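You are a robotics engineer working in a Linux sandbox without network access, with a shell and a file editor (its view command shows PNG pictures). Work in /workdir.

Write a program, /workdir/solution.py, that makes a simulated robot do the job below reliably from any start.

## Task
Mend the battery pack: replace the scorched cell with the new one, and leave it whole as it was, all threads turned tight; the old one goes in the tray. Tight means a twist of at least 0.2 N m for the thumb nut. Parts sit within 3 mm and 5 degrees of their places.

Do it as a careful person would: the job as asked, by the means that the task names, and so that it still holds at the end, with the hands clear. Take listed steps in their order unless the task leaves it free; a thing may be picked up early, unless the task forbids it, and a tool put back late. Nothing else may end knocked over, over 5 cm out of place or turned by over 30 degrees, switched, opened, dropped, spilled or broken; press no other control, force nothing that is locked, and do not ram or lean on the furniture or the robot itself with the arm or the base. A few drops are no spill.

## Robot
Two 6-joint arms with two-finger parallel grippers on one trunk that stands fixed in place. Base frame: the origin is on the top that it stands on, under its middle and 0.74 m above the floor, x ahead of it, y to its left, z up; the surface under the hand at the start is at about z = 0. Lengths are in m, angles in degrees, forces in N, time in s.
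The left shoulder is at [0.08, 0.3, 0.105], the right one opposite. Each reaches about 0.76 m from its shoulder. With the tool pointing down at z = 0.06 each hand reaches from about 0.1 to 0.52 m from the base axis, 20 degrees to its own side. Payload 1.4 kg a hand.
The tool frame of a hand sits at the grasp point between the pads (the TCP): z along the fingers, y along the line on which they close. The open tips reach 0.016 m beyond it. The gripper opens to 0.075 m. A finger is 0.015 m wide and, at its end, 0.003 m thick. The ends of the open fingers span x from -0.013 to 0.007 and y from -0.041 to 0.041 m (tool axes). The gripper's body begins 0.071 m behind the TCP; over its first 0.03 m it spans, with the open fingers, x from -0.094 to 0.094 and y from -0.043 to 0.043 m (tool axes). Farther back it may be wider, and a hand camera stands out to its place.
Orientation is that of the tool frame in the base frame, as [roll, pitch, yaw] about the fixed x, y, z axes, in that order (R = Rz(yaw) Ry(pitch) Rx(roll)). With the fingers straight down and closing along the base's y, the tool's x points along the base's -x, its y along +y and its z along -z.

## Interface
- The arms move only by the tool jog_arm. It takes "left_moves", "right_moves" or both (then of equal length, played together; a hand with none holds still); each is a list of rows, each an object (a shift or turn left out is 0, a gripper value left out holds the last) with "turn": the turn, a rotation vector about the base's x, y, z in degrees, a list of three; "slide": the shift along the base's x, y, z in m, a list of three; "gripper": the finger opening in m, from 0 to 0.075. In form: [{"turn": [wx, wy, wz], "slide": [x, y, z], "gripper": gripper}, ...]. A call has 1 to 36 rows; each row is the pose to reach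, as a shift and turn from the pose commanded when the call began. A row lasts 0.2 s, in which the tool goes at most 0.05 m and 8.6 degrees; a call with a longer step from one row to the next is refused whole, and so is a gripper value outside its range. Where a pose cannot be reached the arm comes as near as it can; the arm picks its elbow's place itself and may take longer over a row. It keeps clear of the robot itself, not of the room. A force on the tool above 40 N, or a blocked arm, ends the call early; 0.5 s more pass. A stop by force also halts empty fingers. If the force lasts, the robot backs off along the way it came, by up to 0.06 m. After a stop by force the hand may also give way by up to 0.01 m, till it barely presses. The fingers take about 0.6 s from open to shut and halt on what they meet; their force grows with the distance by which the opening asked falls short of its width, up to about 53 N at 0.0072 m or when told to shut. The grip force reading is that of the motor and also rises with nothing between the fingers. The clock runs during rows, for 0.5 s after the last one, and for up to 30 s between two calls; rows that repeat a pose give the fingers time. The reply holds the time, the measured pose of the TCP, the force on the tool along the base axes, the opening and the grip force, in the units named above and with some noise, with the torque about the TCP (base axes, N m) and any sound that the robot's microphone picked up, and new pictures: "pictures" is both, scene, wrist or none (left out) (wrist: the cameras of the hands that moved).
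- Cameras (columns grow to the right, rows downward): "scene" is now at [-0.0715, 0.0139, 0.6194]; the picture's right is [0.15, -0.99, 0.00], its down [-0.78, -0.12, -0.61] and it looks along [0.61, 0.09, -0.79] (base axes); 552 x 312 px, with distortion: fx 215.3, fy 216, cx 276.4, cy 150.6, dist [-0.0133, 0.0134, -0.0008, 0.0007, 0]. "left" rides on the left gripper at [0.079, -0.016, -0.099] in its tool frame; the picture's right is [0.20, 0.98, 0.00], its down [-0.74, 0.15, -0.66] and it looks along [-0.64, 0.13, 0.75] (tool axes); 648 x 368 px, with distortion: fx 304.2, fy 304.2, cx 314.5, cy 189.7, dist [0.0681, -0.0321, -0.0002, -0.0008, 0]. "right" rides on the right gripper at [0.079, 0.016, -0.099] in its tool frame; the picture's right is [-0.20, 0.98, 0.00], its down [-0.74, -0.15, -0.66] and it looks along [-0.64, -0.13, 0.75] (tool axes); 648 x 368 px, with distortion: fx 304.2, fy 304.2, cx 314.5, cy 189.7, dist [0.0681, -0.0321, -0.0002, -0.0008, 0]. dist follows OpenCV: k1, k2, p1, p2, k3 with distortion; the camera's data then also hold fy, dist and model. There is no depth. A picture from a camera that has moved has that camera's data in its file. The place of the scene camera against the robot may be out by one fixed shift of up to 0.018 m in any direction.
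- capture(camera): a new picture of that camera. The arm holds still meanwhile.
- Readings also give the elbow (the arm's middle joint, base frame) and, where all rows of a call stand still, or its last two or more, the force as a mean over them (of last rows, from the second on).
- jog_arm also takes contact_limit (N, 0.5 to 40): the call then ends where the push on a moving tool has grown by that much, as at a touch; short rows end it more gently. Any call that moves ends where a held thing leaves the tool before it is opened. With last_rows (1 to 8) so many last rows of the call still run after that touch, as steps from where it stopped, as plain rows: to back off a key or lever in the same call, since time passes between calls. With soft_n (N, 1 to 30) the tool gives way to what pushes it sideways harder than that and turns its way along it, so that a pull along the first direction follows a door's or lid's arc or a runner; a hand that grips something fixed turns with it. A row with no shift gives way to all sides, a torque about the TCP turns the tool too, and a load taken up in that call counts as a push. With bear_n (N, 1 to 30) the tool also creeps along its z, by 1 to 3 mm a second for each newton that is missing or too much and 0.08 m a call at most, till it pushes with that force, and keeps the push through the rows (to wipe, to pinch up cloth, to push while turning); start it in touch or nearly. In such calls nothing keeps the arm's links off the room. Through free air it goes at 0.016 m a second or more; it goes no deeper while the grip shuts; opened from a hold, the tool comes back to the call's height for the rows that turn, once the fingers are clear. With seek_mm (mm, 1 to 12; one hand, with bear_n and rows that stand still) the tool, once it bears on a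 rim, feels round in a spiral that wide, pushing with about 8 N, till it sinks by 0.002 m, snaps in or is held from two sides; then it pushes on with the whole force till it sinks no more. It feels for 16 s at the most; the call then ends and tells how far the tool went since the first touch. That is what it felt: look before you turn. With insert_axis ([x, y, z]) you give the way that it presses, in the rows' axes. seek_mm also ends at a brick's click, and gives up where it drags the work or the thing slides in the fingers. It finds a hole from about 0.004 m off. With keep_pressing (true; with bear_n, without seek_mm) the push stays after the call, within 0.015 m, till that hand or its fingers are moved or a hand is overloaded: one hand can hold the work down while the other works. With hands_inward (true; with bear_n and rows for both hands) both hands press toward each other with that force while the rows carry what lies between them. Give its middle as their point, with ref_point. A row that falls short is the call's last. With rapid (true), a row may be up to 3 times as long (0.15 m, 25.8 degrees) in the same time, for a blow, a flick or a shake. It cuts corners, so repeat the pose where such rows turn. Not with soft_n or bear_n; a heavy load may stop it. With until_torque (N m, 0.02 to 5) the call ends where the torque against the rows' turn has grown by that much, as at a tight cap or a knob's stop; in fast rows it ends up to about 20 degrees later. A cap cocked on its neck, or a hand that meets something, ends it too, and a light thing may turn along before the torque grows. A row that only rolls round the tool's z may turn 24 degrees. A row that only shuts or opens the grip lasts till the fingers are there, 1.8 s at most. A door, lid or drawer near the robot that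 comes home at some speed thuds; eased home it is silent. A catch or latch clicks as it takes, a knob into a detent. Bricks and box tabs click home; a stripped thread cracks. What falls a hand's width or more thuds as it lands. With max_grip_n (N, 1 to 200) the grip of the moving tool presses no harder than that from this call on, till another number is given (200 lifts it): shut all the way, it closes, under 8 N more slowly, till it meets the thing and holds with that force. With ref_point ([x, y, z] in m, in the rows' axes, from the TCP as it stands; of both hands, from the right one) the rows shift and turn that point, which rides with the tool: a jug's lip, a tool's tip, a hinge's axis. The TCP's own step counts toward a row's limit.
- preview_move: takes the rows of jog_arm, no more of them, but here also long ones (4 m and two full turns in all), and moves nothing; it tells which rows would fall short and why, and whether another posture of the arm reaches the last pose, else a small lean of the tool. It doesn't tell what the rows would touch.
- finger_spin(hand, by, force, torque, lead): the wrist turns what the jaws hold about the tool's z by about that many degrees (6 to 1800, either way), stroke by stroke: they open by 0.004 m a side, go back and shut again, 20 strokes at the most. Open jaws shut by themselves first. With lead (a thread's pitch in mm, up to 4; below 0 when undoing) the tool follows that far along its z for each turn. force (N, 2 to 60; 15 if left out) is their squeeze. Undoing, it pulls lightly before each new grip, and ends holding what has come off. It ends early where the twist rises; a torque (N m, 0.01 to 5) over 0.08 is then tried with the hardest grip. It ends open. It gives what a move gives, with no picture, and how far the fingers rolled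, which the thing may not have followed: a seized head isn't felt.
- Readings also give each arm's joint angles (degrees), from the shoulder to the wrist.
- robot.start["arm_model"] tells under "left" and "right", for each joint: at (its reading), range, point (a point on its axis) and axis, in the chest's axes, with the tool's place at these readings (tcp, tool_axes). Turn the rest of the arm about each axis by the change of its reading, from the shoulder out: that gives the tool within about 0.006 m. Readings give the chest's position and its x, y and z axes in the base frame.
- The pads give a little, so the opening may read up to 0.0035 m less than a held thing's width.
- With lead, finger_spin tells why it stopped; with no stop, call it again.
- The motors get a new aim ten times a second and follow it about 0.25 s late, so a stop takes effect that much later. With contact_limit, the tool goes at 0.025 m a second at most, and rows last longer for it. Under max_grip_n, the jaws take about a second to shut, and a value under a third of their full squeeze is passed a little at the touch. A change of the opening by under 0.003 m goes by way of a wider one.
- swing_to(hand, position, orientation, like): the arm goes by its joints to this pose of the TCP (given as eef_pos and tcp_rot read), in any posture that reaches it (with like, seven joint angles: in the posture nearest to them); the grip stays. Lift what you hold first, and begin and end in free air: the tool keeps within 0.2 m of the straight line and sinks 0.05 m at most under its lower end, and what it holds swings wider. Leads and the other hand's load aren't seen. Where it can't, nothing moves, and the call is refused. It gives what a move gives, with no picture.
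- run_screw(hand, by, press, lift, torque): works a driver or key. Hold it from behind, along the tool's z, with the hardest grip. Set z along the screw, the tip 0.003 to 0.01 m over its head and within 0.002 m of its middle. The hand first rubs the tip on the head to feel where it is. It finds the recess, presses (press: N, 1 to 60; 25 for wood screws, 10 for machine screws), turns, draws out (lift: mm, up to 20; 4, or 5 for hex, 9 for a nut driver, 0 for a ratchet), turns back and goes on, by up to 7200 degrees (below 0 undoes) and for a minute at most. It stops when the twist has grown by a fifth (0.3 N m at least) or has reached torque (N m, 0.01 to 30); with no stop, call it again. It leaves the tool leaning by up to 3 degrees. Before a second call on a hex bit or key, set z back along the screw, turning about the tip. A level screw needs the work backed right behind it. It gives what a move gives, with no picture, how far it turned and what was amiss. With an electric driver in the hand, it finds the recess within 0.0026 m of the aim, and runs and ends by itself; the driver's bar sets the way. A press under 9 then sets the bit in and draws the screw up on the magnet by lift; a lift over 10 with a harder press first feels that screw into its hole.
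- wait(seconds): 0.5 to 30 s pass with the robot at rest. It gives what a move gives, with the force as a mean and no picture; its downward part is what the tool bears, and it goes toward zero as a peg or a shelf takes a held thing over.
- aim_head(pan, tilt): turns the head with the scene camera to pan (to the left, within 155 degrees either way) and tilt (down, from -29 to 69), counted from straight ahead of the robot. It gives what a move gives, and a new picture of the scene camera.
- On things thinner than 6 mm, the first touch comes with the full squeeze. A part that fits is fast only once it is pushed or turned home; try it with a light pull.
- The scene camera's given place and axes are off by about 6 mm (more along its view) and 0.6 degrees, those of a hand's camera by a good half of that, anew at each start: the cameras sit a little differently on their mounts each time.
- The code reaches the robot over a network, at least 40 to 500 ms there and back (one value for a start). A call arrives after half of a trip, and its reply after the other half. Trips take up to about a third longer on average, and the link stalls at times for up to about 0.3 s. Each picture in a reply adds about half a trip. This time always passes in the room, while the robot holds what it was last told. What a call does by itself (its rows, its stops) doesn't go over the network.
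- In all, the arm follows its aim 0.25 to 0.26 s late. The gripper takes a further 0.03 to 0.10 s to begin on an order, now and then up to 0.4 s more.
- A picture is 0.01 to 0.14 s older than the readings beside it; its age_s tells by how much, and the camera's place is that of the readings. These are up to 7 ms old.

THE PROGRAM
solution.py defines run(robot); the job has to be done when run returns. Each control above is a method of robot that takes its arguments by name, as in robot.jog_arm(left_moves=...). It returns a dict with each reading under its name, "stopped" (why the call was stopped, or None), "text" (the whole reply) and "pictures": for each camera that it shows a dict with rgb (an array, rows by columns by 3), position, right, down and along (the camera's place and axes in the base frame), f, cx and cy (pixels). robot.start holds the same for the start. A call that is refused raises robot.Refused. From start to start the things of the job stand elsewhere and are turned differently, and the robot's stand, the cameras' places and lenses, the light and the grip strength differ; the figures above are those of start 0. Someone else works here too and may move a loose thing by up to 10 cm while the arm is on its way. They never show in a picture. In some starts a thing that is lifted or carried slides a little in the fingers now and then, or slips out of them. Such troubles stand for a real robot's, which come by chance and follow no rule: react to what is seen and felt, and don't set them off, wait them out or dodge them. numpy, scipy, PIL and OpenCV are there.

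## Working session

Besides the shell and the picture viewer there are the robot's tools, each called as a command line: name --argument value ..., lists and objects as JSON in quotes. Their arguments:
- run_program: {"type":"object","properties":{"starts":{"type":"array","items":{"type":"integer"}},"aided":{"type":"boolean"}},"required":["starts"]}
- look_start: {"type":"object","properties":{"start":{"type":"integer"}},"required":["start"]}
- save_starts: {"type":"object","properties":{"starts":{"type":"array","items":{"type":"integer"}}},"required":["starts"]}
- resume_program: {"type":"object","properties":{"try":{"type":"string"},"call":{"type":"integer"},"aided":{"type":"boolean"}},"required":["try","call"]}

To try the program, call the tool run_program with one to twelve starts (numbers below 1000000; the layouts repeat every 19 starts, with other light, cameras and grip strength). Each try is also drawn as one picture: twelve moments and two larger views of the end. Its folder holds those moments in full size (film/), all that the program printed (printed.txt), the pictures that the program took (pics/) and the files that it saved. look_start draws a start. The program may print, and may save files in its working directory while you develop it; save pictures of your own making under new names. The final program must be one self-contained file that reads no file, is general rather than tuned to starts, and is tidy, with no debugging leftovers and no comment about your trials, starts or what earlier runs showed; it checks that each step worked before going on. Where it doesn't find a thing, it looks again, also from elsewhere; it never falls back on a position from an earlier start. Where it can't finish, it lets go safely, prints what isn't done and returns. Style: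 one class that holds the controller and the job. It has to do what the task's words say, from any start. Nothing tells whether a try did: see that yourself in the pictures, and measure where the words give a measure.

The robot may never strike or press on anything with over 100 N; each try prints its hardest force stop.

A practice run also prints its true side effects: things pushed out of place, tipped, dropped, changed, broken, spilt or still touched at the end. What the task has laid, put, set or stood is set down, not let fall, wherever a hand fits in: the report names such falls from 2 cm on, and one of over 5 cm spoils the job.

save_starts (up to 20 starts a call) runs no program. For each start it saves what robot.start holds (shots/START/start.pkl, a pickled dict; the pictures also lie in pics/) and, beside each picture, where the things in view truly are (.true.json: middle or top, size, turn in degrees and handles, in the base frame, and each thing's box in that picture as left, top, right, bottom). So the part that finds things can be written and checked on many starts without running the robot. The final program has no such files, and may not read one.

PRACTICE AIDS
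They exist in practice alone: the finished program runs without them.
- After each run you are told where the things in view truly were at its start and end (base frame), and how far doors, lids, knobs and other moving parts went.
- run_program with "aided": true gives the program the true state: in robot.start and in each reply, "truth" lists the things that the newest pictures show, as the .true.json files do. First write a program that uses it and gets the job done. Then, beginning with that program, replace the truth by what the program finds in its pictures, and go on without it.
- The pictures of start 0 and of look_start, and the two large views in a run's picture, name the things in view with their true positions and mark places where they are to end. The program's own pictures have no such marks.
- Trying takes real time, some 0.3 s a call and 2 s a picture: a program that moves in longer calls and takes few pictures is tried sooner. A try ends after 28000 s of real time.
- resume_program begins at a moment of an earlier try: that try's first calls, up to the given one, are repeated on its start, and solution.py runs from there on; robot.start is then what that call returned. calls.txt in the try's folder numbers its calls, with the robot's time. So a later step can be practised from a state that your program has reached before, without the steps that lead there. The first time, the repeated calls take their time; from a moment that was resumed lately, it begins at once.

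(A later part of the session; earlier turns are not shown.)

```bash
cd /workdir; cat src/ctrl.py
```

```text
def finger_edges(gap):
    """The outline of both fingers' ends as the hand's camera sees it, in the tool's frame."""
    points, ways = [], []
    for side in (-1, 1):
        corners = (FINGER + [0, gap / 2, 0]) * [1, side, 1]
        for first, count in ((0, 30), (1, 5), (3, 16), (4, 24)):
            span = corners[first + 1] - corners[first]
            points.append(corners[first] + np.linspace(0.12, 0.88, count)[:, None] * span)
            ways.append(np.tile(-side * span / np.linalg.norm(span), (count, 1)))
    points = np.vstack(points)
    return Record(points=points, ways=np.vstack(ways),
                  paints=np.repeat([[TABLE], [BLACK]], len(points), 1))


class PackMender:
    """Drives one arm, by sight of its hand camera, through the exchange of the cell."""

    def __init__(self, robot):
        self.robot, self.reply = robot, robot.start
        self.side = self.pack = self.home = self.slot = self.held = self.aim = None
        self.fitted = {"base": BASE, "lid": lifted(LID, 0, LID_SEAT)}
        self.fitted.update({f"nut {k}": lifted(NUT, x, NUT_SEAT) for k, x in enumerate(POSTS)})
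        self.fitted.update({f"cell {k}": lifted(for_slot(CELL, k), x, CELL_SEAT) for k, x in enumerate(SLOTS)})
        self.things, self.surveyed = {}, {}

    # ------------------------------------------------------------ the arm

    def use(self, side):
        """Takes this arm as the working one, knowing nothing yet of its errors."""
        self.side, self.foot = side, self.foot_of(side)
        self.offsets, self.play, self.shift = np.zeros(6), np.zeros(6), np.zeros(3)
        ties = np.eye(12)
        ties[6:9, :6] = -levers(self.foot, self.joints(), self.reading("eef_pos"))[:3]
        sizes = np.r_[np.radians([0.01, 0.8, 0.8, 3, 2, 3]), 0.002, 0.002, 0.002, 0.05, 0.05, 0.5]
        self.doubt = ties @ np.diag(sizes ** 2) @ ties.T
        self.mount = inverse(self.read_tool(side)) @ camera_frame(self.robot.start["pictures"][side])
        self.mount_doubt = np.diag(spread(4, 4, 4, 0.4, 0.4, 0.4) ** 2)

    def foot_of(self, side):
        return np.array(self.reply["chest position"]) + [0.06, 0.3 if side == "left" else -0.3, 0]

    def call(self, control, **arguments):
        self.reply = {**self.reply, **getattr(self.robot, control)(**arguments)}
        return self.reply

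    def reading(self, name):
        return self.reply[f"{self.side}_{name}"]

    def read_tool(self, side):
        turn = Rotation.from_euler("xyz", self.reply[f"{side}_tcp_rot"], degrees=True)
        return pose(self.reply[f"{side}_eef_pos"], turn.as_matrix())

    def joints(self):
        return backward(self.foot, self.read_tool(self.side))

    def tool_at(self, joints):
        return forward(self.foot + self.shift, joints + self.offsets + self.play)

    def tool(self):
        """Where the tool truly is, as far as the pictures have told."""
        return self.tool_at(self.joints())

    def joints_for(self, tool):
        return backward(self.foot + self.shift, tool) - self.offsets - self.play

    def over(self, place, roll):
        """The tool pointing down at places, with the arm's last joint at these angles."""
        yaw = np.arctan2(place[..., 1] - self.foot[1], place[..., 0] - self.foot[0]) - roll
        for _ in range(4):
            yaw = yaw + np.nan_to_num(self.joints_for(pose(place) @ downward(yaw))[..., 5] - roll)
        return pose(place) @ downward(yaw)

    def eased(self, tool):
        """The tool leaned outward about its tip as far as the wrist needs."""
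        out = tool[:3, 3] - self.foot
        tools = turned(np.cross(out, Z) / np.hypot(*out[:2]), np.arange(0, 60, 2) * DEG) @ pose(turn=tool[:3, :3])
        tools[:, :3, 3] = tool[:3, 3]
        return tools[np.argmax(slack(self.joints_for(tools)) > 0)]

    def follow(self, *parts, grip=None, touch=False, **options):
        """Plays paths of joint angles, each led by the joints' friction, and openings between them.

        After a path that ends in touch, the next one starts from its aim, not from where the tool is.
        """
        last = aim = self.joints() if self.aim is None else self.aim
        start, rows = forward(self.foot, last), []
        longest = np.array([0.048, 0.147]) * (3 if options.get("rapid") else 1)
        for part in parts:
            if np.isscalar(part):
                rows.append((rows[-1][0] if rows else np.zeros(6), part))
                continue
            steps = np.diff(part, axis=0, prepend=[last])
            lead = FRICTION * np.tanh(steps * len(part) ** 0.5 / (0.12 * DEG))
            for goal in list(part + lead) + [part[-1] + lead[-1], part[-1]]:
                step = difference(forward(self.foot, goal), forward(self.foot, aim))
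                count = int((np.linalg.norm(step.reshape(2, 3), axis=1) / longest).max()) + 1
                rows += [(difference(tool, start), grip)
                         for tool in forward(self.foot, np.linspace(aim, goal, count + 1)[1:])]
                aim, grip = goal, None
            last = part[-1]
        done, self.aim = np.zeros(6), None
        for first in range(0, len(rows), 36):
            moves = []
            for shift, opening in rows[first:first + 36]:
                turn = rotvec(rotation(shift[3:]) @ rotation(done[3:]).T)
                moves.append({"slide": (shift[:3] - done[:3]).tolist(), "turn": (turn / DEG).tolist()})
                if opening is not None:
                    moves[-1]["gripper"] = opening
            done = shift
            stopped = self.call("jog_arm", **{f"{self.side}_moves": moves}, **options)["stopped"]
            if self.held and self.reading("finger_gap") < self.held.gap - 0.006:
                self.lose()
            if stopped:
                return False
        self.aim = last if touch else None
        return True

    def line(self, begin, end, pace=0.015):
        """Joint angles that take the tool straight from one frame to another."""
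        step = difference(end, begin)
        count = int(max(np.linalg.norm(step[:3]) / pace, np.linalg.norm(step[3:]) / (6 * DEG))) + 1
        return self.joints_for(np.array([nudged(begin, step * (k + 1) / count) for k in range(count)]))

    def arc(self, begin, end):
        """Joint angles that lead evenly from one posture to another."""
        tools = forward(self.foot, np.linspace(begin, end, 9))
        steps = np.array([difference(b, a) for a, b in zip(tools, tools[1:])]).reshape(-1, 2, 3)
        count = int(8 * (np.linalg.norm(steps, axis=2) / [0.03, 7 * DEG]).max()) + 1
        return np.linspace(begin, end, count + 1)[1:]

    def move(self, goal, pace=0.015, **options):
        path = self.line(self.tool(), goal, pace)
        if slack(path).min() < -2:
            raise RuntimeError("a place is out of the arm's reach")
        if not self.follow(path, **options):
            raise RuntimeError(f"the hand was stopped ({self.reply['stopped']})")

    def settle(self, goal, within=0.7 * MM, tries=2):
        """Works off what friction has left between the tool and its goal."""
        for _ in range(tries):
            miss = difference(goal, self.tool())
            if np.linalg.norm(miss[:3]) < within and np.linalg.norm(miss[3:]) < within / 0.08:
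                break
            self.move(goal)

    def grip(self, width, force=200):
        self.follow(width, width, max_grip_n=force, touch=self.aim is not None)
        return self.reading("finger_gap")

    # ------------------------------------------------------------ keeping clear

    def obstacles(self, ignore=()):
        """The (shape, frame) bodies that stand on the bench, the robot's own included."""
        bodies = [(thing.shape if name == "tray" else bounds(thing.shape), thing.frame)
                  for name, thing in self.things.items() if name not in ignore]
        if "pack" not in ignore:
            bodies.append((bounds(BASE), self.pack))
        stand = [rod(0, 0, 60, 0, 620, BLACK), block(0, 0, 100, 100, 0, 10, BLACK)]
        for y in (-300, 300):
            stand += [rod(60, y, 100, 0, 300, BLACK), block(60, y, 70, 200, 0, 8, BLACK)]
        idle = np.array([block(-43, 0, 104, 130, -230, 16, BLACK), block(60, 0, 104, 80, -140, -85, BLACK)])
        return bodies + [(np.array(stand), np.eye(4)),
                         (idle, self.read_tool("left" if self.side == "right" else "right"))]

    def room(self, frames, points, ignore=()):
        """For each frame, how near the points that it carries come to anything."""
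        cloud = scatter(frames, points)
        return np.min([distance(shape, apply(inverse(frame), cloud)).min(-1)
                       for shape, frame in self.obstacles(ignore)], axis=0)

    def rate(self, tools, ignore=(), rise=0.025):
        """How well the hand fits in at each of these frames: its room in m, negative if it doesn't."""
        margin = np.minimum(slack(self.joints_for(tools)), slack(self.joints_for(raised(tools, rise))))
        score = np.full(len(tools), -1.0)
        fits = margin > 1
        fits[fits] = scatter(tools[fits], HULL[HULL[:, 2] < -0.03])[..., 2].min(-1) > 0.008
        score[fits] = self.room(tools[fits], HULL, ignore).clip(None, 0.04) * (margin[fits] / 8).clip(0.5, 1)
        return score

    def travel(self, goal, **options):
        """Takes the hand, and what it holds, to a goal on the way that keeps best clear."""
        self.play = np.zeros(6)
        start, end = self.tool(), self.joints_for(goal)
        if slack(end) < -1:
            raise RuntimeError("a place is out of the arm's reach")
        points = HULL if self.held is None else np.vstack([HULL, apply(self.held.frame, skin(self.held.shape))])
        ways = []
        for height in (0, 0.05, 0.08, 0.11, 0.14, 0.17, 0.2):
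            tops = [self.eased(raised(tool, max(0, height - tool[2, 3]))) for tool in (start, goal)]
            high = self.joints_for(np.array(tops))
            middle = self.tool_at(high.mean(0))
            inward = (self.foot - middle[:3, 3]) * [1, 1, 0]
            for tuck in (0, 0.2, 0.4, -0.25, -0.5):
                via = [self.joints_for(self.eased(pose(inward * tuck) @ middle))] if tuck else []
                stops = [high[0], *via, high[1]]
                if not np.isfinite(stops).all():
                    continue
                parts = [self.line(start, tops[0], 0.025)] if height > start[2, 3] else []
                parts += [np.vstack([self.arc(a, b) for a, b in zip(stops, stops[1:])])]
                parts += [self.line(tops[1], goal, 0.025)] if height > goal[2, 3] else []
                path = np.vstack(parts)
                if slack(path).min() < -2:
                    continue
                tools = self.tool_at(np.linspace(np.vstack([self.joints(), path[:-1]]), path, 3)[1:])
                room = np.minimum(self.room(tools, points), scatter(tools, points)[..., 2].min(-1) + 0.01)
                ways.append((40 * np.exp(-room / 0.005).sum() + len(path) + 2 * len(parts), room.min(), parts))
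        if not ways:
            raise RuntimeError("the arm finds no way to a place")
        if not self.follow(*min(ways, key=lambda way: way[0])[2], **options):
            raise RuntimeError(f"the hand was stopped on its way ({self.reply['stopped']})")

    # ------------------------------------------------------------ the hand's camera

    def look(self, calibrate=False):
        """A picture of the hand's camera, with the fingers masked out."""
        view = develop(self.call("capture", camera=self.side)["pictures"][self.side], self.mount)
        gap = self.reading("finger_gap")
        if calibrate:
            self.calibrate(view, gap)
        for hull in (FINGER[:5], np.vstack([FINGER[[0, 4, 5]], FINGER_ROOT])):
            for side in (-1, 1):
                hide(view, (hull + [0, gap / 2, 0]) * [1, side, 1])
        hide(view, (CARRIAGE - [0, gap / 2, 0]) * [1, -1 if self.side == "left" else 1, 1])
        view.frame = self.tool() @ self.mount
        return view

    def calibrate(self, view, gap):
        """Learns from the fingers' outline how the camera sits on the hand."""
        found = fit(view, None, np.eye(4), self.mount_doubt, edges=finger_edges(gap),
                    reaches=(26, 18, 12, 8, 5, 3, 2, 2))
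        if found.support > 0.6:
            self.mount = view.frame = inverse(found.frame) @ self.mount
            self.mount_doubt = np.linalg.inv(np.linalg.inv(self.mount_doubt) + found.certainty)

    def bearing(self, state, play=1.0):
        """How the arm's errors, the pack's place and the joints' play bear on the pack as seen, and their doubt."""
        posture = self.foot + self.shift + state[6:9], self.joints() + self.offsets + state[:6] + state[12:]
        pack = nudged(self.pack, LEVEL @ state[9:12])
        turns = -levers(*posture, pack[:3, 3])
        return Record(camera=forward(*posture) @ self.mount, pack=pack, doubt=block_diag(self.doubt, play * np.diag(PLAY ** 2)),
                      slopes=np.hstack([turns, -np.eye(6, 3), LEVEL, turns]))

    def pack_doubt(self):
        """How far the pack may appear from where it is believed to be."""
        now = self.bearing(np.zeros(18))
        return now.slopes @ now.doubt @ now.slopes.T

    def register(self, view, found):
        """Kalman step: a fit of the pack corrects the arm's errors and the pack's place.

        A surprising height or tilt is put down to passing play, a surprising place to the pack having moved.
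        """
        seen, state = inverse(view.frame) @ found.frame, np.zeros(18)
        noise = np.linalg.inv(found.certainty + np.diag(spread(20, 20, 20, 9, 9, 9) ** -2))
        miss, doubt = difference(self.bearing(state).camera @ seen, self.pack), self.pack_doubt() + noise
        upright, level = (miss[k] @ np.linalg.solve(doubt[k][:, k], miss[k]) for k in ([2, 3, 4], [0, 1, 5]))
        if level > 16 + upright:
            self.unsettle(np.hypot(*miss[:2]), miss[5] / DEG)
        for _ in range(3):
            now = self.bearing(state, max(1, upright / 6) ** 2)
            gain = now.doubt @ now.slopes.T @ np.linalg.inv(now.slopes @ now.doubt @ now.slopes.T + noise)
            state = gain @ (difference(now.camera @ seen, now.pack) + now.slopes @ state)
        self.doubt = (now.doubt - gain @ now.slopes @ now.doubt)[:12, :12]
        self.offsets, self.shift, self.play = self.offsets + state[:6], self.shift + state[6:9], state[12:]
        self.pack = nudged(self.pack, LEVEL @ state[9:12])
        view.frame = self.tool() @ self.mount

    def unsettle(self, shift, turn):
        """The pack may have moved by about so much."""
        self.doubt[9:, 9:] += np.diag([shift, shift, turn * DEG]) ** 2

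    def pack_shape(self):
        return np.vstack(list(self.fitted.values()))

    def load(self):
        """What the hand holds, as a list of (shape, frame) bodies."""
        return [(self.held.shape, self.tool() @ self.held.frame)] if self.held else []
```

```bash
cd /workdir; cat src/geom.py src/kin.py src/model.py src/shapes.py
```

```text
import cv2
import numpy as np
from scipy import ndimage
from scipy.linalg import block_diag
from scipy.spatial.transform import Rotation
from types import SimpleNamespace as Record

MM, DEG = 0.001, np.pi / 180
X, Y, Z = np.eye(3)
LEVEL = np.eye(6)[:, [0, 1, 5]]


# ---------------------------------------------------------------- rigid motions

def rotation(vector):
    return cv2.Rodrigues(np.asarray(vector, float))[0]


def rotvec(matrix):
    return Rotation.from_matrix(matrix[:3, :3]).as_rotvec()


def pose(place=(0, 0, 0), turn=np.eye(3)):
    """A frame, or a whole array of them."""
    place = np.asarray(place)
    result = np.zeros(np.broadcast_shapes(place.shape[:-1], turn.shape[:-2]) + (4, 4))
    result[..., :3, :3], result[..., :3, 3], result[..., 3, 3] = turn, place, 1
    return result


def shifted(x=0.0, y=0.0, z=0.0):
    return pose(np.stack(np.broadcast_arrays(x, y, z), -1))


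def turned(axis, angle):
    cross = np.cross(np.eye(3), axis)
    angle = np.asarray(angle)[..., None, None]
    return pose(turn=np.eye(3) + np.sin(angle) * cross + (1 - np.cos(angle)) * cross @ cross)


def inverse(frame):
    back = np.swapaxes(frame[..., :3, :3], -1, -2)
    return pose(-(back @ frame[..., :3, 3:])[..., 0], back)


def apply(frame, points):
    return np.asarray(points) @ frame[:3, :3].T + frame[:3, 3]


def nudged(frame, step):
    """The frame shifted by step[:3] and turned about its own origin by step[3:]."""
    return pose(frame[:3, 3] + step[:3], rotation(step[3:]) @ frame[:3, :3])


def raised(frame, height):
    return shifted(z=height) @ frame


def difference(goal, frame):
    """The step that takes frame to goal."""
    return np.r_[goal[:3, 3] - frame[:3, 3], rotvec(goal[:3, :3] @ frame[:3, :3].T)]


def flat(x, y, yaw=0.0, z=0.0):
    return shifted(x, y, z) @ turned(Z, yaw)


def heading(frame):
    return np.arctan2(frame[..., 1, 0], frame[..., 0, 0])


def spread(*sizes):
    """Standard deviations of a pose, given in mm (three) and degrees (three)."""
    return np.array(sizes) * np.repeat([MM, DEG], 3)


def combine(*values):
    """Every combination of these values, as one flat array for each."""
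    return [grid.ravel() for grid in np.meshgrid(*values, indexing="ij")]


# ---------------------------------------------------------------- the arm's geometry

SHOULDER, UPPER_ARM, FOREARM, WRIST = 0.02, 0.264, np.array([0.245, 0, 0.06]), 0.0706
HAND = np.array([0.044, 0, 0.1697])
LIMITS = np.radians([[-145, -85, 8, -85.5, -85, -114], [145, 115, 170, 85.5, 85, 114]])
FRICTION = np.radians([0.28, 0.5, 0.65, 0.38, 0.15, 0.3])
PLAY = np.radians([0.5, 0.25, 0.25, 0.3, 0.35, 0.45])
STIFFNESS = np.array([80, 80, 80, 10, 10, 10])


def links(foot, joints):
    """The frames of the six links and of the tool."""
    frames = [pose(foot)]
    for place, axis, angle in zip(
            (0 * X, SHOULDER * X, UPPER_ARM * Z, FOREARM, WRIST * X, 0 * X), (Z, Y, Y, Y, Z, X),
            np.moveaxis(joints - [0, 0, np.pi / 2, 0, 0, 0], -1, 0)):
        frames.append(frames[-1] @ pose(place) @ turned(axis, angle))
    return frames[1:] + [frames[-1] @ turned(Y, np.pi / 2) @ pose(HAND)]


def forward(foot, joints):
    return links(foot, joints)[-1]


def levers(foot, joints, point):
    """How each joint shifts (upper rows) and turns (lower rows) a point that rides with the tool."""
    frames = np.array(links(foot, joints)[:6])
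    axes = frames[range(6), :3, [2, 1, 1, 1, 2, 0]]
    return np.vstack([np.cross(axes, point - frames[:, :3, 3]).T, axes.T])


def backward(foot, tool):
    """The joint angles for tool frames; NaN beyond the arm's length."""
    x, y, z = np.moveaxis(tool[..., :3, 3] - tool[..., :3, :3] @ HAND - foot, -1, 0)
    turn = np.arctan2(y, x)
    rest = turned(Z, -turn) @ tool @ turned(Y, -np.pi / 2)
    pitch = np.arctan2(-rest[..., 2, 0], rest[..., 0, 0])
    out, up = np.hypot(x, y) - SHOULDER - WRIST * np.cos(pitch), z + WRIST * np.sin(pitch)
    lower = np.linalg.norm(FOREARM)
    cosine = (out ** 2 + up ** 2 - UPPER_ARM ** 2 - lower ** 2) / (2 * UPPER_ARM * lower)
    bend = np.arccos(np.where(abs(cosine) < 1, cosine, np.nan))
    shoulder = np.arctan2(out, up) - np.arctan2(lower * np.sin(bend), UPPER_ARM + lower * np.cos(bend))
    elbow = bend + np.arctan2(FOREARM[2], FOREARM[0])
    return np.stack([turn, shoulder, elbow, pitch - shoulder - elbow + np.pi / 2,
                     np.arcsin(rest[..., 1, 0].clip(-1, 1)),
                     np.arctan2(-rest[..., 1, 2], rest[..., 1, 1])], -1)


def slack(joints):
    """How far the joints are from their nearest end, in degrees."""
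    return np.nan_to_num(np.minimum(joints - LIMITS[0], LIMITS[1] - joints).min(-1) / DEG, nan=-99)


def downward(yaw, lean=0.0):
    """A tool frame, fingers down, whose camera looks along yaw; lean swings the fingers that way."""
    return turned(Z, yaw) @ turned(Y, np.pi - np.asarray(lean))


def grasp(height, lean=0.0, yaw=0.0, along=0.0):
    """Tool frames in a thing's frame, the pads' ends at this height; mm and degrees."""
    lean, yaw = np.radians(lean), np.radians(yaw)
    return (shifted(np.asarray(along) * MM, 0, np.asarray(height) * MM) @ downward(yaw, lean)
            @ shifted(-4.5 * MM * np.abs(np.sin(lean)), 0, -13 * MM))


# ---------------------------------------------------------------- what the parts look like

TABLE, BLACK, METAL, GREEN, TEAL, ORANGE, RED, BROWN, WOOD, SLEEVE, PAPER, MIRROR = range(12)
# Per paint: log brightness, log red/green and log blue/green, all against the grey bench.
PAINT = np.array([[0, 0, 0], [-1.1, 0, 0], [0, 0, 0], [-0.75, -0.8, -0.5], [-0.6, -0.95, -0.05],
                  [-0.35, 0.7, -0.75], [-0.5, 1.15, -0.1], [-1.0, 0.3, -0.35], [0, 0.25, -0.5],
                  [-0.7, -0.6, -0.1], [0.3, 0.04, -0.05], [-0.2, 0, 0]])
LEEWAY = np.array([[0.5, 0.15, 0.15], [0.55, 0.2, 0.2], [0.6, 0.15, 0.15], [0.6, 0.3, 0.25],
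                   [0.6, 0.4, 0.2], [0.6, 0.25, 0.35], [0.6, 0.35, 0.25], [0.5, 0.25, 0.25],
                   [0.5, 0.15, 0.25], [0.6, 0.7, 0.3], [0.25, 0.1, 0.1], [0.8, 0.15, 0.15]])
HUES = np.array([1, 1.5, 1.5])


def block(x, y, length, width, foot, top, paint):
    return [x * MM, y * MM, length * MM / 2, width * MM / 2, foot * MM, top * MM, paint, 0]


def rod(x, y, diameter, foot, top, paint):
    return [x * MM, y * MM, diameter * MM / 2, diameter * MM / 2, foot * MM, top * MM, paint, 1]


def lifted(shape, x, z):
    return np.array(shape) + np.array([x, 0, 0, 0, z, z, 0, 0]) * MM


def upended(shape):
    return shape[:, [0, 1, 2, 3, 5, 4, 6, 7]] * [1, 1, 1, 1, -1, -1, 1, 1]


def for_slot(cell, slot):
    """The cells stand in series: every other one has its red end down."""
    return upended(cell) if slot % 2 else cell


def bounds(shape):
    """One block that holds the whole shape."""
    low, high = (shape[:, :2] - shape[:, 2:4]).min(0), (shape[:, :2] + shape[:, 2:4]).max(0)
    return np.array([[*(low + high) / 2, *(high - low) / 2, shape[:, 4].min(), shape[:, 5].max(), 0, 0]])


def distance(shape, points):
    """How far points lie outside a shape; negative inside."""
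    nearest = np.inf
    for x, y, a, b, foot, top, _, is_round in shape:
        u, v, w = np.abs(points[..., 0] - x), np.abs(points[..., 1] - y), points[..., 2]
        gaps = ([np.hypot(u, v) - a] if is_round else [u - a, v - b]) + [np.maximum(foot - w, w - top)]
        gaps = np.array(gaps)
        nearest = np.minimum(nearest, np.linalg.norm(gaps.clip(0), axis=0) + gaps.max(0).clip(None, 0))
    return nearest


def skin(shape):
    """Points spread over the block that holds a shape."""
    x, y, a, b, foot, top = bounds(shape)[0, :6]
    spans = [np.linspace(low, high, int((high - low) / 0.03) + 2)
             for low, high in ((x - a, x + a), (y - b, y + b), (foot, top))]
    return np.stack(combine(*spans), -1)


def resting(shape, tilt):
    """The frame of a shape that rests on the bench at the origin, tilted so."""
    return raised(tilt, -apply(tilt, skin(shape))[:, 2].min())


def on_bench(x, y):
    """Whether places lie on the bench in front of the arms."""
    return (x > 0.09) & (np.abs(y) < 0.28 + 0.3 * x)


def scatter(frames, points):
    """The points as each of many frames holds them."""
    return points @ np.swapaxes(frames[..., :3, :3], -1, -2) + frames[..., None, :3, 3]


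# The pack's frame: origin on the bench under its middle, x from the red end on. Sizes in mm.
SLOTS, POSTS = (np.arange(6) - 2.5) * 23, (-82, 82)
CELL_SEAT, LID_SEAT, NUT_SEAT, STUD_TOP, SOCKET, THREAD, STROKE_RISE = 38.5, 60.5, 75, 93.5, 23.5, 5.8, 0.6
BASE = np.array([block(0, 0, 195.4, 51.8, 0, 6, BLACK), block(0, 0, 143, 24.7, 6, 29.5, BLACK),
                 block(-94, 0, 4, 44, 6, 6.2, RED)] + [rod(x, 0, 12.8, 6, 60.3, METAL) for x in POSTS]
                + [rod(x, 0, 5.8, 60.3, 93.5, METAL) for x in POSTS])
LID = lifted([block(0, 0, 179, 26.7, 60.5, 73, ORANGE), block(0, 0, 181.3, 26.7, 73, 75, GREEN),
              block(0, 3, 43.8, 16.5, 75, 87.6, BLACK), block(-54.1, 2.5, 12.7, 12.7, 75, 83.6, RED),
              block(54.1, 2.5, 12.7, 12.7, 75, 83.6, BLACK)]
             + [rod(x, 2.5, 5, 83.6, 85, METAL) for x in (-54.1, 54.1)]
             + [block(x, -9, 33, 5, 75, 75.2, METAL) for x in (-23, 23)]
             + [block(x, y, 6, 4, 75, 76, BLACK) for x in (-34.7, 34.7) for y in (-0.9, 7.1)], 0, -LID_SEAT)
NUT = np.array([rod(0, 0, 25.2, 4.7, 14.2, METAL), rod(0, 0, 12, 0, 4.7, METAL),
                rod(0, 0, 25.2, 14.2, 14.3, MIRROR), rod(0, 0, 6.8, 14.3, 14.4, BLACK)])
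CELL = np.array([rod(0, 0, 18, -32.5, 21.5, TEAL), rod(0, 0, 18, 21.5, 32.5, RED),
                 rod(0, 0, 14, -32.6, -32.5, MIRROR), rod(0, 0, 8, 32.5, 33, MIRROR)])
SCORCHED = np.array([rod(0, 0, 18, -32.5, 32.5, BROWN)])
TRAY = np.array([block(0, 0, 130, 100, 0, 4, RED)] + [block(x, 0, 3, 100, 4, 35, RED) for x in (-63.5, 63.5)]
                + [block(0, y, 130, 3, 4, 35, RED) for y in (-48.5, 48.5)])
HOLDER = np.array([block(0, 0, 224, 56, 0, 4, WOOD), block(0, 0, 216, 32, 4, 24, WOOD)])
LEAFLET = np.array([block(0, 148, 420, 297, -4, 0, PAPER)] + [block(*print_, 0, 0.1, BLACK) for print_ in (
    (-28, 70, 112, 44), (122, 67, 132, 34), (-149, 184, 80, 14), (-48, 210, 54, 22))]
                   + [block(55, 212, 74, 14, 0, 0.1, ORANGE)])
LEANING = turned(X, 63 * DEG)

UPRIGHT, FLIP = np.eye(4), turned(Y, np.pi)
CELL_RESTS = [raised(UPRIGHT, 32.5 * MM), raised(FLIP, 32.5 * MM), raised(turned(Y, np.pi / 2), 9 * MM)]
ALL_ROUND = turned(Z, np.arange(0, 360, 15) * DEG)

TOP_GRASPS = grasp(21.5, 0, np.array([0, 180]))
LID_GRASPS = grasp(5, 0, np.array([0, 180]), np.array([20, -20]))

# Per kind of loose thing: the paint to seek it by, and the ways it can rest.
KINDS = {"tray": (RED, [UPRIGHT]), "pack": (GREEN, [UPRIGHT]), "holder": (WOOD, [UPRIGHT]),
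         "new": (TEAL, CELL_RESTS), "old": (BROWN, CELL_RESTS[::2]), "lid": (GREEN, [UPRIGHT]),
         "nut": (METAL, [UPRIGHT])}

# A finger's outline in the tool's frame, y counted outward from its pad, and the hand's bulk.
FINGER = np.array([[-39.6, 1.35, -23.7], [-6.1, -0.55, 13], [7.6, 0.2, 16], [6.25, 2.6, 15.8],
                   [6.35, 7.45, -11.85], [6.6, 24, -51.8]]) * MM
FINGER_ROOT = np.array([[-85, 4, -70], [-85, 26, -70], [7, 4, -63], [7, 26, -63]]) * MM
CARRIAGE = np.array([[x, y, z] for x in (10, -40) for y in (-24, 38) for z in (-64, -70)]) * MM
HULL = np.array(
    [[x, y * half, z] for z, back, front, half, count in (
        (16, -6, 7, 22, 2), (0, -18, 7, 24, 3), (-16, -33, 7, 28, 3), (-34, -50, 7, 36, 4),
        (-52, -70, 7, 45, 5), (-71, -94, 10, 47, 5), (-85, 95, 95, 40, 1), (-104, -90, 112, 45, 7),
        (-135, -85, 85, 40, 5), (-170, -85, -5, 40, 2), (-205, -85, -5, 40, 2))
     for x in np.linspace(back, front, count) for y in (-1, 0, 1)]) * MM
```

```bash
cd /workdir; cat src/vision.py
```

```text
# ---------------------------------------------------------------- fitting shapes to pictures

def develop(picture, frame):
    """A picture freed of distortion and colour cast, with its camera's frame."""
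    lens = np.array([[picture["f"], 0, picture["cx"]],
                     [0, picture.get("fy", picture["f"]), picture["cy"]], [0, 0, 1]])
    height, width = picture["rgb"].shape[:2]
    maps = cv2.initUndistortRectifyMap(lens, np.asarray(picture.get("dist", np.zeros(5)), float),
                                       None, lens, (width, height), cv2.CV_32FC1)
    rgb = cv2.remap(picture["rgb"].astype(np.float32), *maps, cv2.INTER_CUBIC).clip(0) + 8
    seen = (maps[0] > 1) & (maps[0] < width - 2) & (maps[1] > 1) & (maps[1] < height - 2)
    pixels = rgb[::4, ::4][seen[::4, ::4]]
    light = pixels.mean(1)
    pixels = pixels[(light > np.percentile(light, 35)) & (np.ptp(pixels, axis=1) < 0.4 * light)]
    rgb /= np.median(pixels, axis=0)
    return Record(rgb=rgb, tone=tones(cv2.GaussianBlur(rgb, (0, 0), 0.7)), lens=lens, seen=seen,
                  frame=frame)


def tones(rgb):
    return np.log(np.stack([rgb.mean(-1), rgb[..., 0] / rgb[..., 1], rgb[..., 2] / rgb[..., 1]], -1))


def likeness(tone, paint):
    off = (tone - PAINT[paint]) / LEEWAY[paint]
    off[..., 0] *= np.where(off[..., 0] < 0, 0.7, 1)
    return np.exp(-0.5 * (off ** 2).sum(-1))


def project(view, points):
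    local = apply(inverse(view.frame), points)
    depth = np.maximum(local[..., 2:], 0.005)
    return local[..., :2] / depth * np.diag(view.lens)[:2] + view.lens[:2, 2]


def rays(view, pixels):
    plane = (np.asarray(pixels) - view.lens[:2, 2]) / np.diag(view.lens)[:2]
    return np.concatenate([plane, np.ones_like(plane[..., :1])], -1) @ view.frame[:3, :3].T


def on_level(view, pixels, height):
    way = rays(view, pixels)
    return view.frame[:3, 3] + way * (height - view.frame[2, 3]) / np.minimum(way[..., 2:], -1e-3)


def sample(image, pixels):
    grid = pixels.reshape(-1, 2).T[::-1]
    layers = image.reshape(*image.shape[:2], -1)
    values = [ndimage.map_coordinates(layers[..., k], grid, np.float32, order=1)
              for k in range(layers.shape[2])]
    return np.stack(values, -1).reshape(*pixels.shape[:-1], *image.shape[2:])


def visible(view, pixels):
    index = np.rint(pixels).astype(int)
    inside = index.clip(0, np.array(view.seen.shape[::-1]) - 1)
    return view.seen[inside[..., 1], inside[..., 0]] & (index == inside).all(-1)


def cast(view, bodies, pixels):
    """Depth, paint and body number of what the pixels would show of (shape, frame) bodies."""
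    depth = np.full(len(pixels), 9.0)
    paint, owner = np.full(len(pixels), TABLE), np.full(len(pixels), -1)
    for number, (shape, frame) in enumerate(bodies):
        eye = apply(inverse(frame), view.frame[:3, 3])
        way = (rays(view, pixels) @ frame[:3, :3])[:, None] + 1e-12
        start = eye[:2] - shape[:, :2]
        sides = (np.stack([-shape[:, 2:4], shape[:, 2:4]]) - start)[:, None] / way[..., :2]
        enter, leave = sides.min(0).max(-1), sides.max(0).min(-1)
        square = (way[..., :2] ** 2).sum(-1)
        middle = -(way[..., :2] * start).sum(-1) / square
        chord = middle ** 2 - ((start ** 2).sum(-1) - shape[:, 2] ** 2) / square
        half = np.where(chord > 0, np.sqrt(np.abs(chord)), -1)
        enter = np.where(shape[:, 7] > 0, middle - half, enter)
        leave = np.where(shape[:, 7] > 0, middle + half, leave)
        levels = (shape[:, 4:6].T - eye[2])[:, None] / way[..., 2]
        enter, leave = np.maximum(enter, levels.min(0)), np.minimum(leave, levels.max(0))
        enter = np.where((enter < leave) & (enter > 0), enter, 9.0)
        nearer = enter.min(1) < depth
        depth[nearer] = enter.min(1)[nearer]
        paint[nearer] = shape[enter.argmin(1), 6][nearer]
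        owner[nearer] = number
    return depth, paint, owner


def outline(shape, eye, step):
    """Points on the edges of a shape, their directions and their solids, in the shape's frame."""
    points, ways, solids = [], [], []
    for number, (x, y, a, b, foot, top, _, is_round) in enumerate(shape):
        lines = []
        if is_round:
            angle = np.linspace(0, 2 * np.pi, max(10, int(2 * np.pi * a / step)), endpoint=False)
            ring = np.stack([np.cos(angle), np.sin(angle), 0 * angle], -1)
            for level in (foot, top):
                points.append(ring * a + [x, y, level])
                ways.append(np.cross(Z, ring))
            offset = eye[:2] - [x, y]
            half = np.arccos(min(1, a / max(np.hypot(*offset), 1e-6)))
            corners = [(x + a * np.cos(t), y + a * np.sin(t))
                       for t in np.arctan2(offset[1], offset[0]) + np.array([-half, half])]
        else:
            corners = [(x - a, y - b), (x + a, y - b), (x + a, y + b), (x - a, y + b)]
            lines = [((*corners[k - 1], level), (*corners[k], level))
                     for k in range(4) for level in ((top,) if top - foot < MM else (foot, top))]
        for begin, end in np.array(lines + [((*c, foot), (*c, top)) for c in corners]):
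            length = np.linalg.norm(end - begin)
            margin = min(2 * MM, length / 4)
            along = np.linspace(margin, length - margin, int(length / step))
            points.append(begin + along[:, None] * (end - begin) / length)
            ways.append(np.tile((end - begin) / length, (len(along), 1)))
        solids += [number] * (sum(map(len, points)) - len(solids))
    return np.vstack(points), np.vstack(ways), np.array(solids)


def normals(view, points, ways):
    pixels = project(view, points)
    along = project(view, points + ways * 1e-4) - pixels
    along /= np.linalg.norm(along, axis=1, keepdims=True) + 1e-12
    return pixels, along[:, ::-1] * [1, -1]


def borders(view, shape, frame, others):
    """The visible borders between two paints: points, directions and the paints at both sides."""
    eye = apply(inverse(frame), view.frame[:3, 3])
    step = 3.5 * np.linalg.norm(eye - [0, 0, shape[:, 5].max()]) / view.lens[0, 0]
    points, ways, solids = outline(shape, eye, step)
    pixels, across = normals(view, apply(frame, points), ways @ frame[:3, :3].T)
    keep = visible(view, pixels + 3 * across) & visible(view, pixels - 3 * across)
    points, ways, solids, pixels, across = (a[keep] for a in (points, ways, solids, pixels, across))
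    probes = pixels + np.array([-2.5, -0.3, 0.3, 2.5])[:, None, None] * across
    depth, paint, owner = (a.reshape(4, -1) for a in
                           cast(view, [(shape, frame)] + list(others), probes.reshape(-1, 2)))
    own = apply(inverse(view.frame) @ frame, points)[:, 2]
    touch = (np.abs(depth - own) < 0.025 * own) & (paint == shape[solids, 6]) & (owner == 0)
    keep = ((touch[1] | touch[2]) & (depth[1:3].min(0) > 0.975 * own) & (paint[1] != paint[2])
            & (paint[0] == paint[1]) & (paint[2] == paint[3]))
    return Record(points=points[keep], ways=ways[keep], paints=paint[1:3, keep], solids=solids[keep])


def match(view, pixels, across, paints, reach):
    """Per border point: how far off the likeliest edge lies, in pixels, and how sure that is."""
    offsets = np.arange(-reach - 3, reach + 4.0)
    line = pixels[:, None] + offsets[:, None] * across[:, None]
    along = (across[:, ::-1] * [1, -1])[:, None]
    profile = sum(sample(view.rgb, line + k * along) for k in (-1, 0, 1)) / 3 + 1e-3
    tone = tones(profile)
    colour = np.exp(np.stack([PAINT[:, 1], 0 * PAINT[:, 1], PAINT[:, 2]], -1))
    colour *= (np.exp(PAINT[:, 0]) / colour.mean(1))[:, None]
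    change = colour[paints[1]] - colour[paints[0]]
    change[np.isin(paints, (TABLE, METAL, MIRROR)).all(0)] = 1
    change /= np.linalg.norm(change, axis=1, keepdims=True)
    rise, lighter = profile[:, 4:-2] - profile[:, 2:-4], change.mean(1, keepdims=True)
    shading = rise.sum(-1) * lighter
    telling = np.abs(np.diff(PAINT[paints, 0], axis=0)).T > 0.65
    slope = (rise * (change - lighter)[:, None]).sum(-1) + np.where(telling, shading, np.abs(shading))
    peak = np.zeros(slope.shape, bool)
    peak[:, 1:-1] = (slope[:, 1:-1] >= slope[:, :-2]) & (slope[:, 1:-1] > slope[:, 2:])
    strength = (np.maximum(slope, 0) / (0.3 + 0.7 * profile[:, 3:-3].mean(-1).clip(0, 1))) ** 2
    sides = (likeness(tone[:, 1:-5], paints[0][:, None]) + 0.05) \
        * (likeness(tone[:, 5:-1], paints[1][:, None]) + 0.05)
    clear = visible(view, line[:, 1:-5]) & visible(view, line[:, 5:-1])
    score = peak * clear * strength / (strength + 0.12 ** 2) * sides ** 0.5
    best = (score * np.exp(-0.7 * (offsets[3:-3] / reach) ** 2)).argmax(1).clip(1, 2 * reach - 1)
    row = np.arange(len(best))
    before, at, after = (slope[row, best + k] for k in (-1, 0, 1))
    fine = (0.5 * (before - after) / np.minimum(before - 2 * at + after, -1e-6)).clip(-0.5, 0.5)
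    return best - reach + fine, score[row, best]


def fit(view, shape, guess, doubt, others=(), reaches=(9, 6, 4, 3, 2), start=None, edges=None):
    """Moves a shape from a guess, as far as the doubt allows, till its edges meet the picture's."""
    frame = guess if start is None else start
    belief = np.diag(doubt ** -2.0) if doubt.ndim == 1 else np.linalg.inv(doubt)
    result = Record(frame=frame, support=0.0, count=0, certainty=np.zeros((6, 6)))
    for reach in reaches:
        found = edges or borders(view, shape, frame, others)
        if len(found.points) < 8:
            break
        pixels, across = normals(view, apply(frame, found.points), found.ways @ frame[:3, :3].T)
        offset, sure = match(view, pixels, across, found.paints, reach)
        goal = pixels + offset[:, None] * across
        for tolerance in (1.5, 1.0, 0.7, 0.6):
            now = project(view, apply(frame, found.points))
            miss = ((goal - now) * across).sum(1)
            slopes = np.stack([((project(view, apply(nudged(frame, 1e-5 * e), found.points)) - now)
                                * across).sum(1) / 1e-5 for e in np.eye(6)], 1)
            weight = sure * (1 - (miss / (tolerance * reach + 0.3)).clip(-1, 1) ** 2) ** 2 \
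                / (0.4 * reach + 0.4) ** 2
            certainty = slopes.T @ (weight[:, None] * slopes)
            frame = nudged(frame, np.linalg.solve(
                certainty + belief, slopes.T @ (weight * miss) + belief @ difference(guess, frame)))
        good = (sure > 0.15) & (np.abs(miss) < 1)
        result = Record(frame=frame, support=good.mean(), count=good.sum(), certainty=certainty,
                        edges=found, goal=goal, across=across, sure=sure, miss=miss)
    return result


def best_fit(view, shape, guess, doubt, others):
    """The best of fits begun along the line of sight, where shadows and reflections mislead."""
    away = (guess[:3, 3] - view.frame[:3, 3]) * [1, 1, 0]
    best = None
    for step in np.array([0, 6, 12, -6, 18]) * MM / np.linalg.norm(away):
        found = fit(view, shape, shifted(*step * away) @ guess, doubt, others, reaches=(7, 5, 3, 2))
        best = found if best is None or found.support > best.support else best
        if best.support > 0.85:
            break
    return best


def grain(view):
    """Per pixel: how much lighter it is than its surroundings, and the edge in it as a doubled direction."""
    light = view.tone[..., 0]
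    steep = sum(ndimage.gaussian_filter(light, 1.0, order) * unit for order, unit in (((0, 1), 1), ((1, 0), 1j)))
    edge = steep ** 2 / (np.abs(steep) ** 2 + 0.015 ** 2)
    spot = (light - cv2.GaussianBlur(light, (0, 0), 12)).clip(-0.4, 0) * 2.5
    return cv2.GaussianBlur(np.dstack([spot, edge.real, edge.imag]), (0, 0), 0.8)


def template(view, shape, frame, others):
    """Points on a shape and round it, evenly shared among the paints, with the look they should have."""
    corners = project(view, apply(frame, skin(shape))).clip(-200, 850)
    step = max(1, np.ptp(corners, axis=0).prod() ** 0.5 / 40)
    low, high = corners.min(0) - 3 * step, corners.max(0) + 3 * step
    pixels = np.stack(np.meshgrid(*(np.arange(a, b, step) for a, b in zip(low, high))), -1)
    depth, paint, owner = (a.reshape(pixels.shape[:2])
                           for a in cast(view, [(shape, frame), *others], pixels.reshape(-1, 2)))
    depth = np.where(owner < 0, ndimage.minimum_filter(np.where(owner == 0, depth, 9), 7), depth)
    points = view.frame[:3, 3] + rays(view, pixels) * depth[..., None]
    groups = [np.random.default_rng(0).permutation(points[(paint == p) & (owner <= 0) & (depth < 9)])[:60]
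              for p in range(len(PAINT))]
    if shape[0, 6] != METAL:
        return np.vstack(groups), np.repeat(PAINT * HUES, list(map(len, groups)), axis=0)
    rims = borders(view, shape, frame, others)
    edge = (normals(view, apply(frame, rims.points), rims.ways @ frame[:3, :3].T)[1] @ [1, 1j]) ** 2
    plain = np.vstack([groups[TABLE][:30], groups[MIRROR][:30]])
    return (np.vstack([plain, groups[BLACK], apply(frame, rims.points)]),
            np.vstack([0 * plain, 0 * groups[BLACK] - X, np.stack([0 * edge.real, edge.real, edge.imag], -1)]))


def search(view, shape, guess, span, turns=(0,), others=()):
    """The place on the level near a guess where the shape matches best, and that match, up to 1."""
    best, place = 0.0, guess
    size = np.linalg.norm(guess[:3, 3] - view.frame[:3, 3]) / view.lens[0, 0]
    image = grain(view) if shape[0, 6] == METAL else view.tone * HUES
    image = np.pad(np.dstack([image, np.ones(view.seen.shape)]) * view.seen[..., None],
                   ((1, 1), (1, 1), (0, 0))).astype(np.float32)
    for turn in turns:
        frame = nudged(guess, np.r_[0, 0, 0, Z * turn])
        points, wanted = template(view, shape, frame, others)
        if len(points) < 20:
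            continue
        wanted[:, 0] -= wanted[:, 0].mean()
        centre = np.zeros(3)
        coarse = max(3 * size, span / 16)
        for reach, step in ((span, coarse), (0.7 * coarse, coarse / 3)):
            axis = np.arange(-np.ceil(reach / step), np.ceil(reach / step) + 1) * step
            shifts = centre + np.stack(combine(axis, axis, [0]), -1)
            at = (project(view, points + shifts[:, None]) + 1.5).clip(0, np.array(image.shape[1::-1]) - 1)
            values = image[at[..., 1].astype(int), at[..., 0].astype(int)]
            got, seen = values[..., :-1], values[..., -1]
            got[..., 0] -= seen * (got[..., 0].sum(1) / (seen.sum(1) + 1e-6))[:, None]
            score = 2 * (got * wanted).sum((1, 2)) / ((got ** 2).sum((1, 2))
                                                      + (0.4 + 0.6 * seen) @ (wanted ** 2).sum(1) + 1e-6)
            centre = shifts[score.argmax()]
        if score.max() > best:
            best, place = score.max(), nudged(frame, np.r_[centre, 0, 0, 0])
    return place, best


def scan(view, shape, paint, rests):
    """The best match in the whole picture, in each way of resting, tried at blobs of a paint or holes in metal."""
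    height = rests[0][2, 3] + shape[shape[:, 6] == paint][0, 4:6].mean() * rests[0][2, 2]
    ground = on_level(view, np.dstack(np.indices(view.seen.shape)[::-1]), height)
    near = view.seen & (ground[..., 0] > 0) & (np.hypot(ground[..., 0], ground[..., 1]) < 0.8)
    if paint == METAL:
        around = ndimage.grey_closing(view.tone, (13, 13, 1))
        blobs, blur, count = (around - view.tone)[..., 0] * likeness(around, METAL), 2.5, 12
    else:
        size = np.linalg.norm(np.median(ground[near], axis=0) - view.frame[:3, 3]) / view.lens[0, 0]
        blobs, blur, count = likeness(view.tone, paint), max(1.5, 0.7 * bounds(shape)[0, 3] / size), 5
    blobs = cv2.GaussianBlur(near * blobs, (0, 0), blur)
    peaks = np.argwhere((blobs == ndimage.maximum_filter(blobs, 15)) & (blobs > 1.5 / count * blobs.max()))
    found = [(np.eye(4), 0.0)]
    for row, column in sorted(peaks, key=lambda peak: -blobs[tuple(peak)])[:count]:
        for rest in rests:
            turns = [0] if shape[:, 7].all() and abs(rest[2, 2]) > 0.9 else np.arange(0, 360, 15) * DEG
            guess = shifted(*ground[row, column, :2]) @ rest
            found.append(search(view, shape, guess, 0.02 + 0.6 * bounds(shape)[0, 2], turns))
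    place, score = max(found, key=lambda match: match[1])
    return search(view, shape, place, 0.012, np.arange(-9, 10, 3) * DEG) if score else found[0]


def hide(view, points, margin=1, grey=False):
    """Masks out the part of a picture that these points enclose, or only what is grey in it."""
    hull = cv2.convexHull(np.rint(project(view, points).clip(-5000, 5000)).astype(np.int32))
    hidden = cv2.fillConvexPoly(np.zeros(view.seen.shape, np.uint8), hull, 1)
    hidden = cv2.dilate(hidden, np.ones((2 * margin + 1,) * 2)) > 0
    view.seen = view.seen & ~(hidden & (np.abs(view.tone[..., 1:]).sum(-1) < (0.2 if grey else 9)))


def cover(view, shape, frame):
    hide(view, apply(frame, outline(shape, Z, 0.008)[0]))


def camera_frame(picture):
    axes = np.stack([picture["right"], picture["down"], picture["along"]], 1)
    return pose(picture["position"], Rotation.from_matrix(axes).as_matrix())
```

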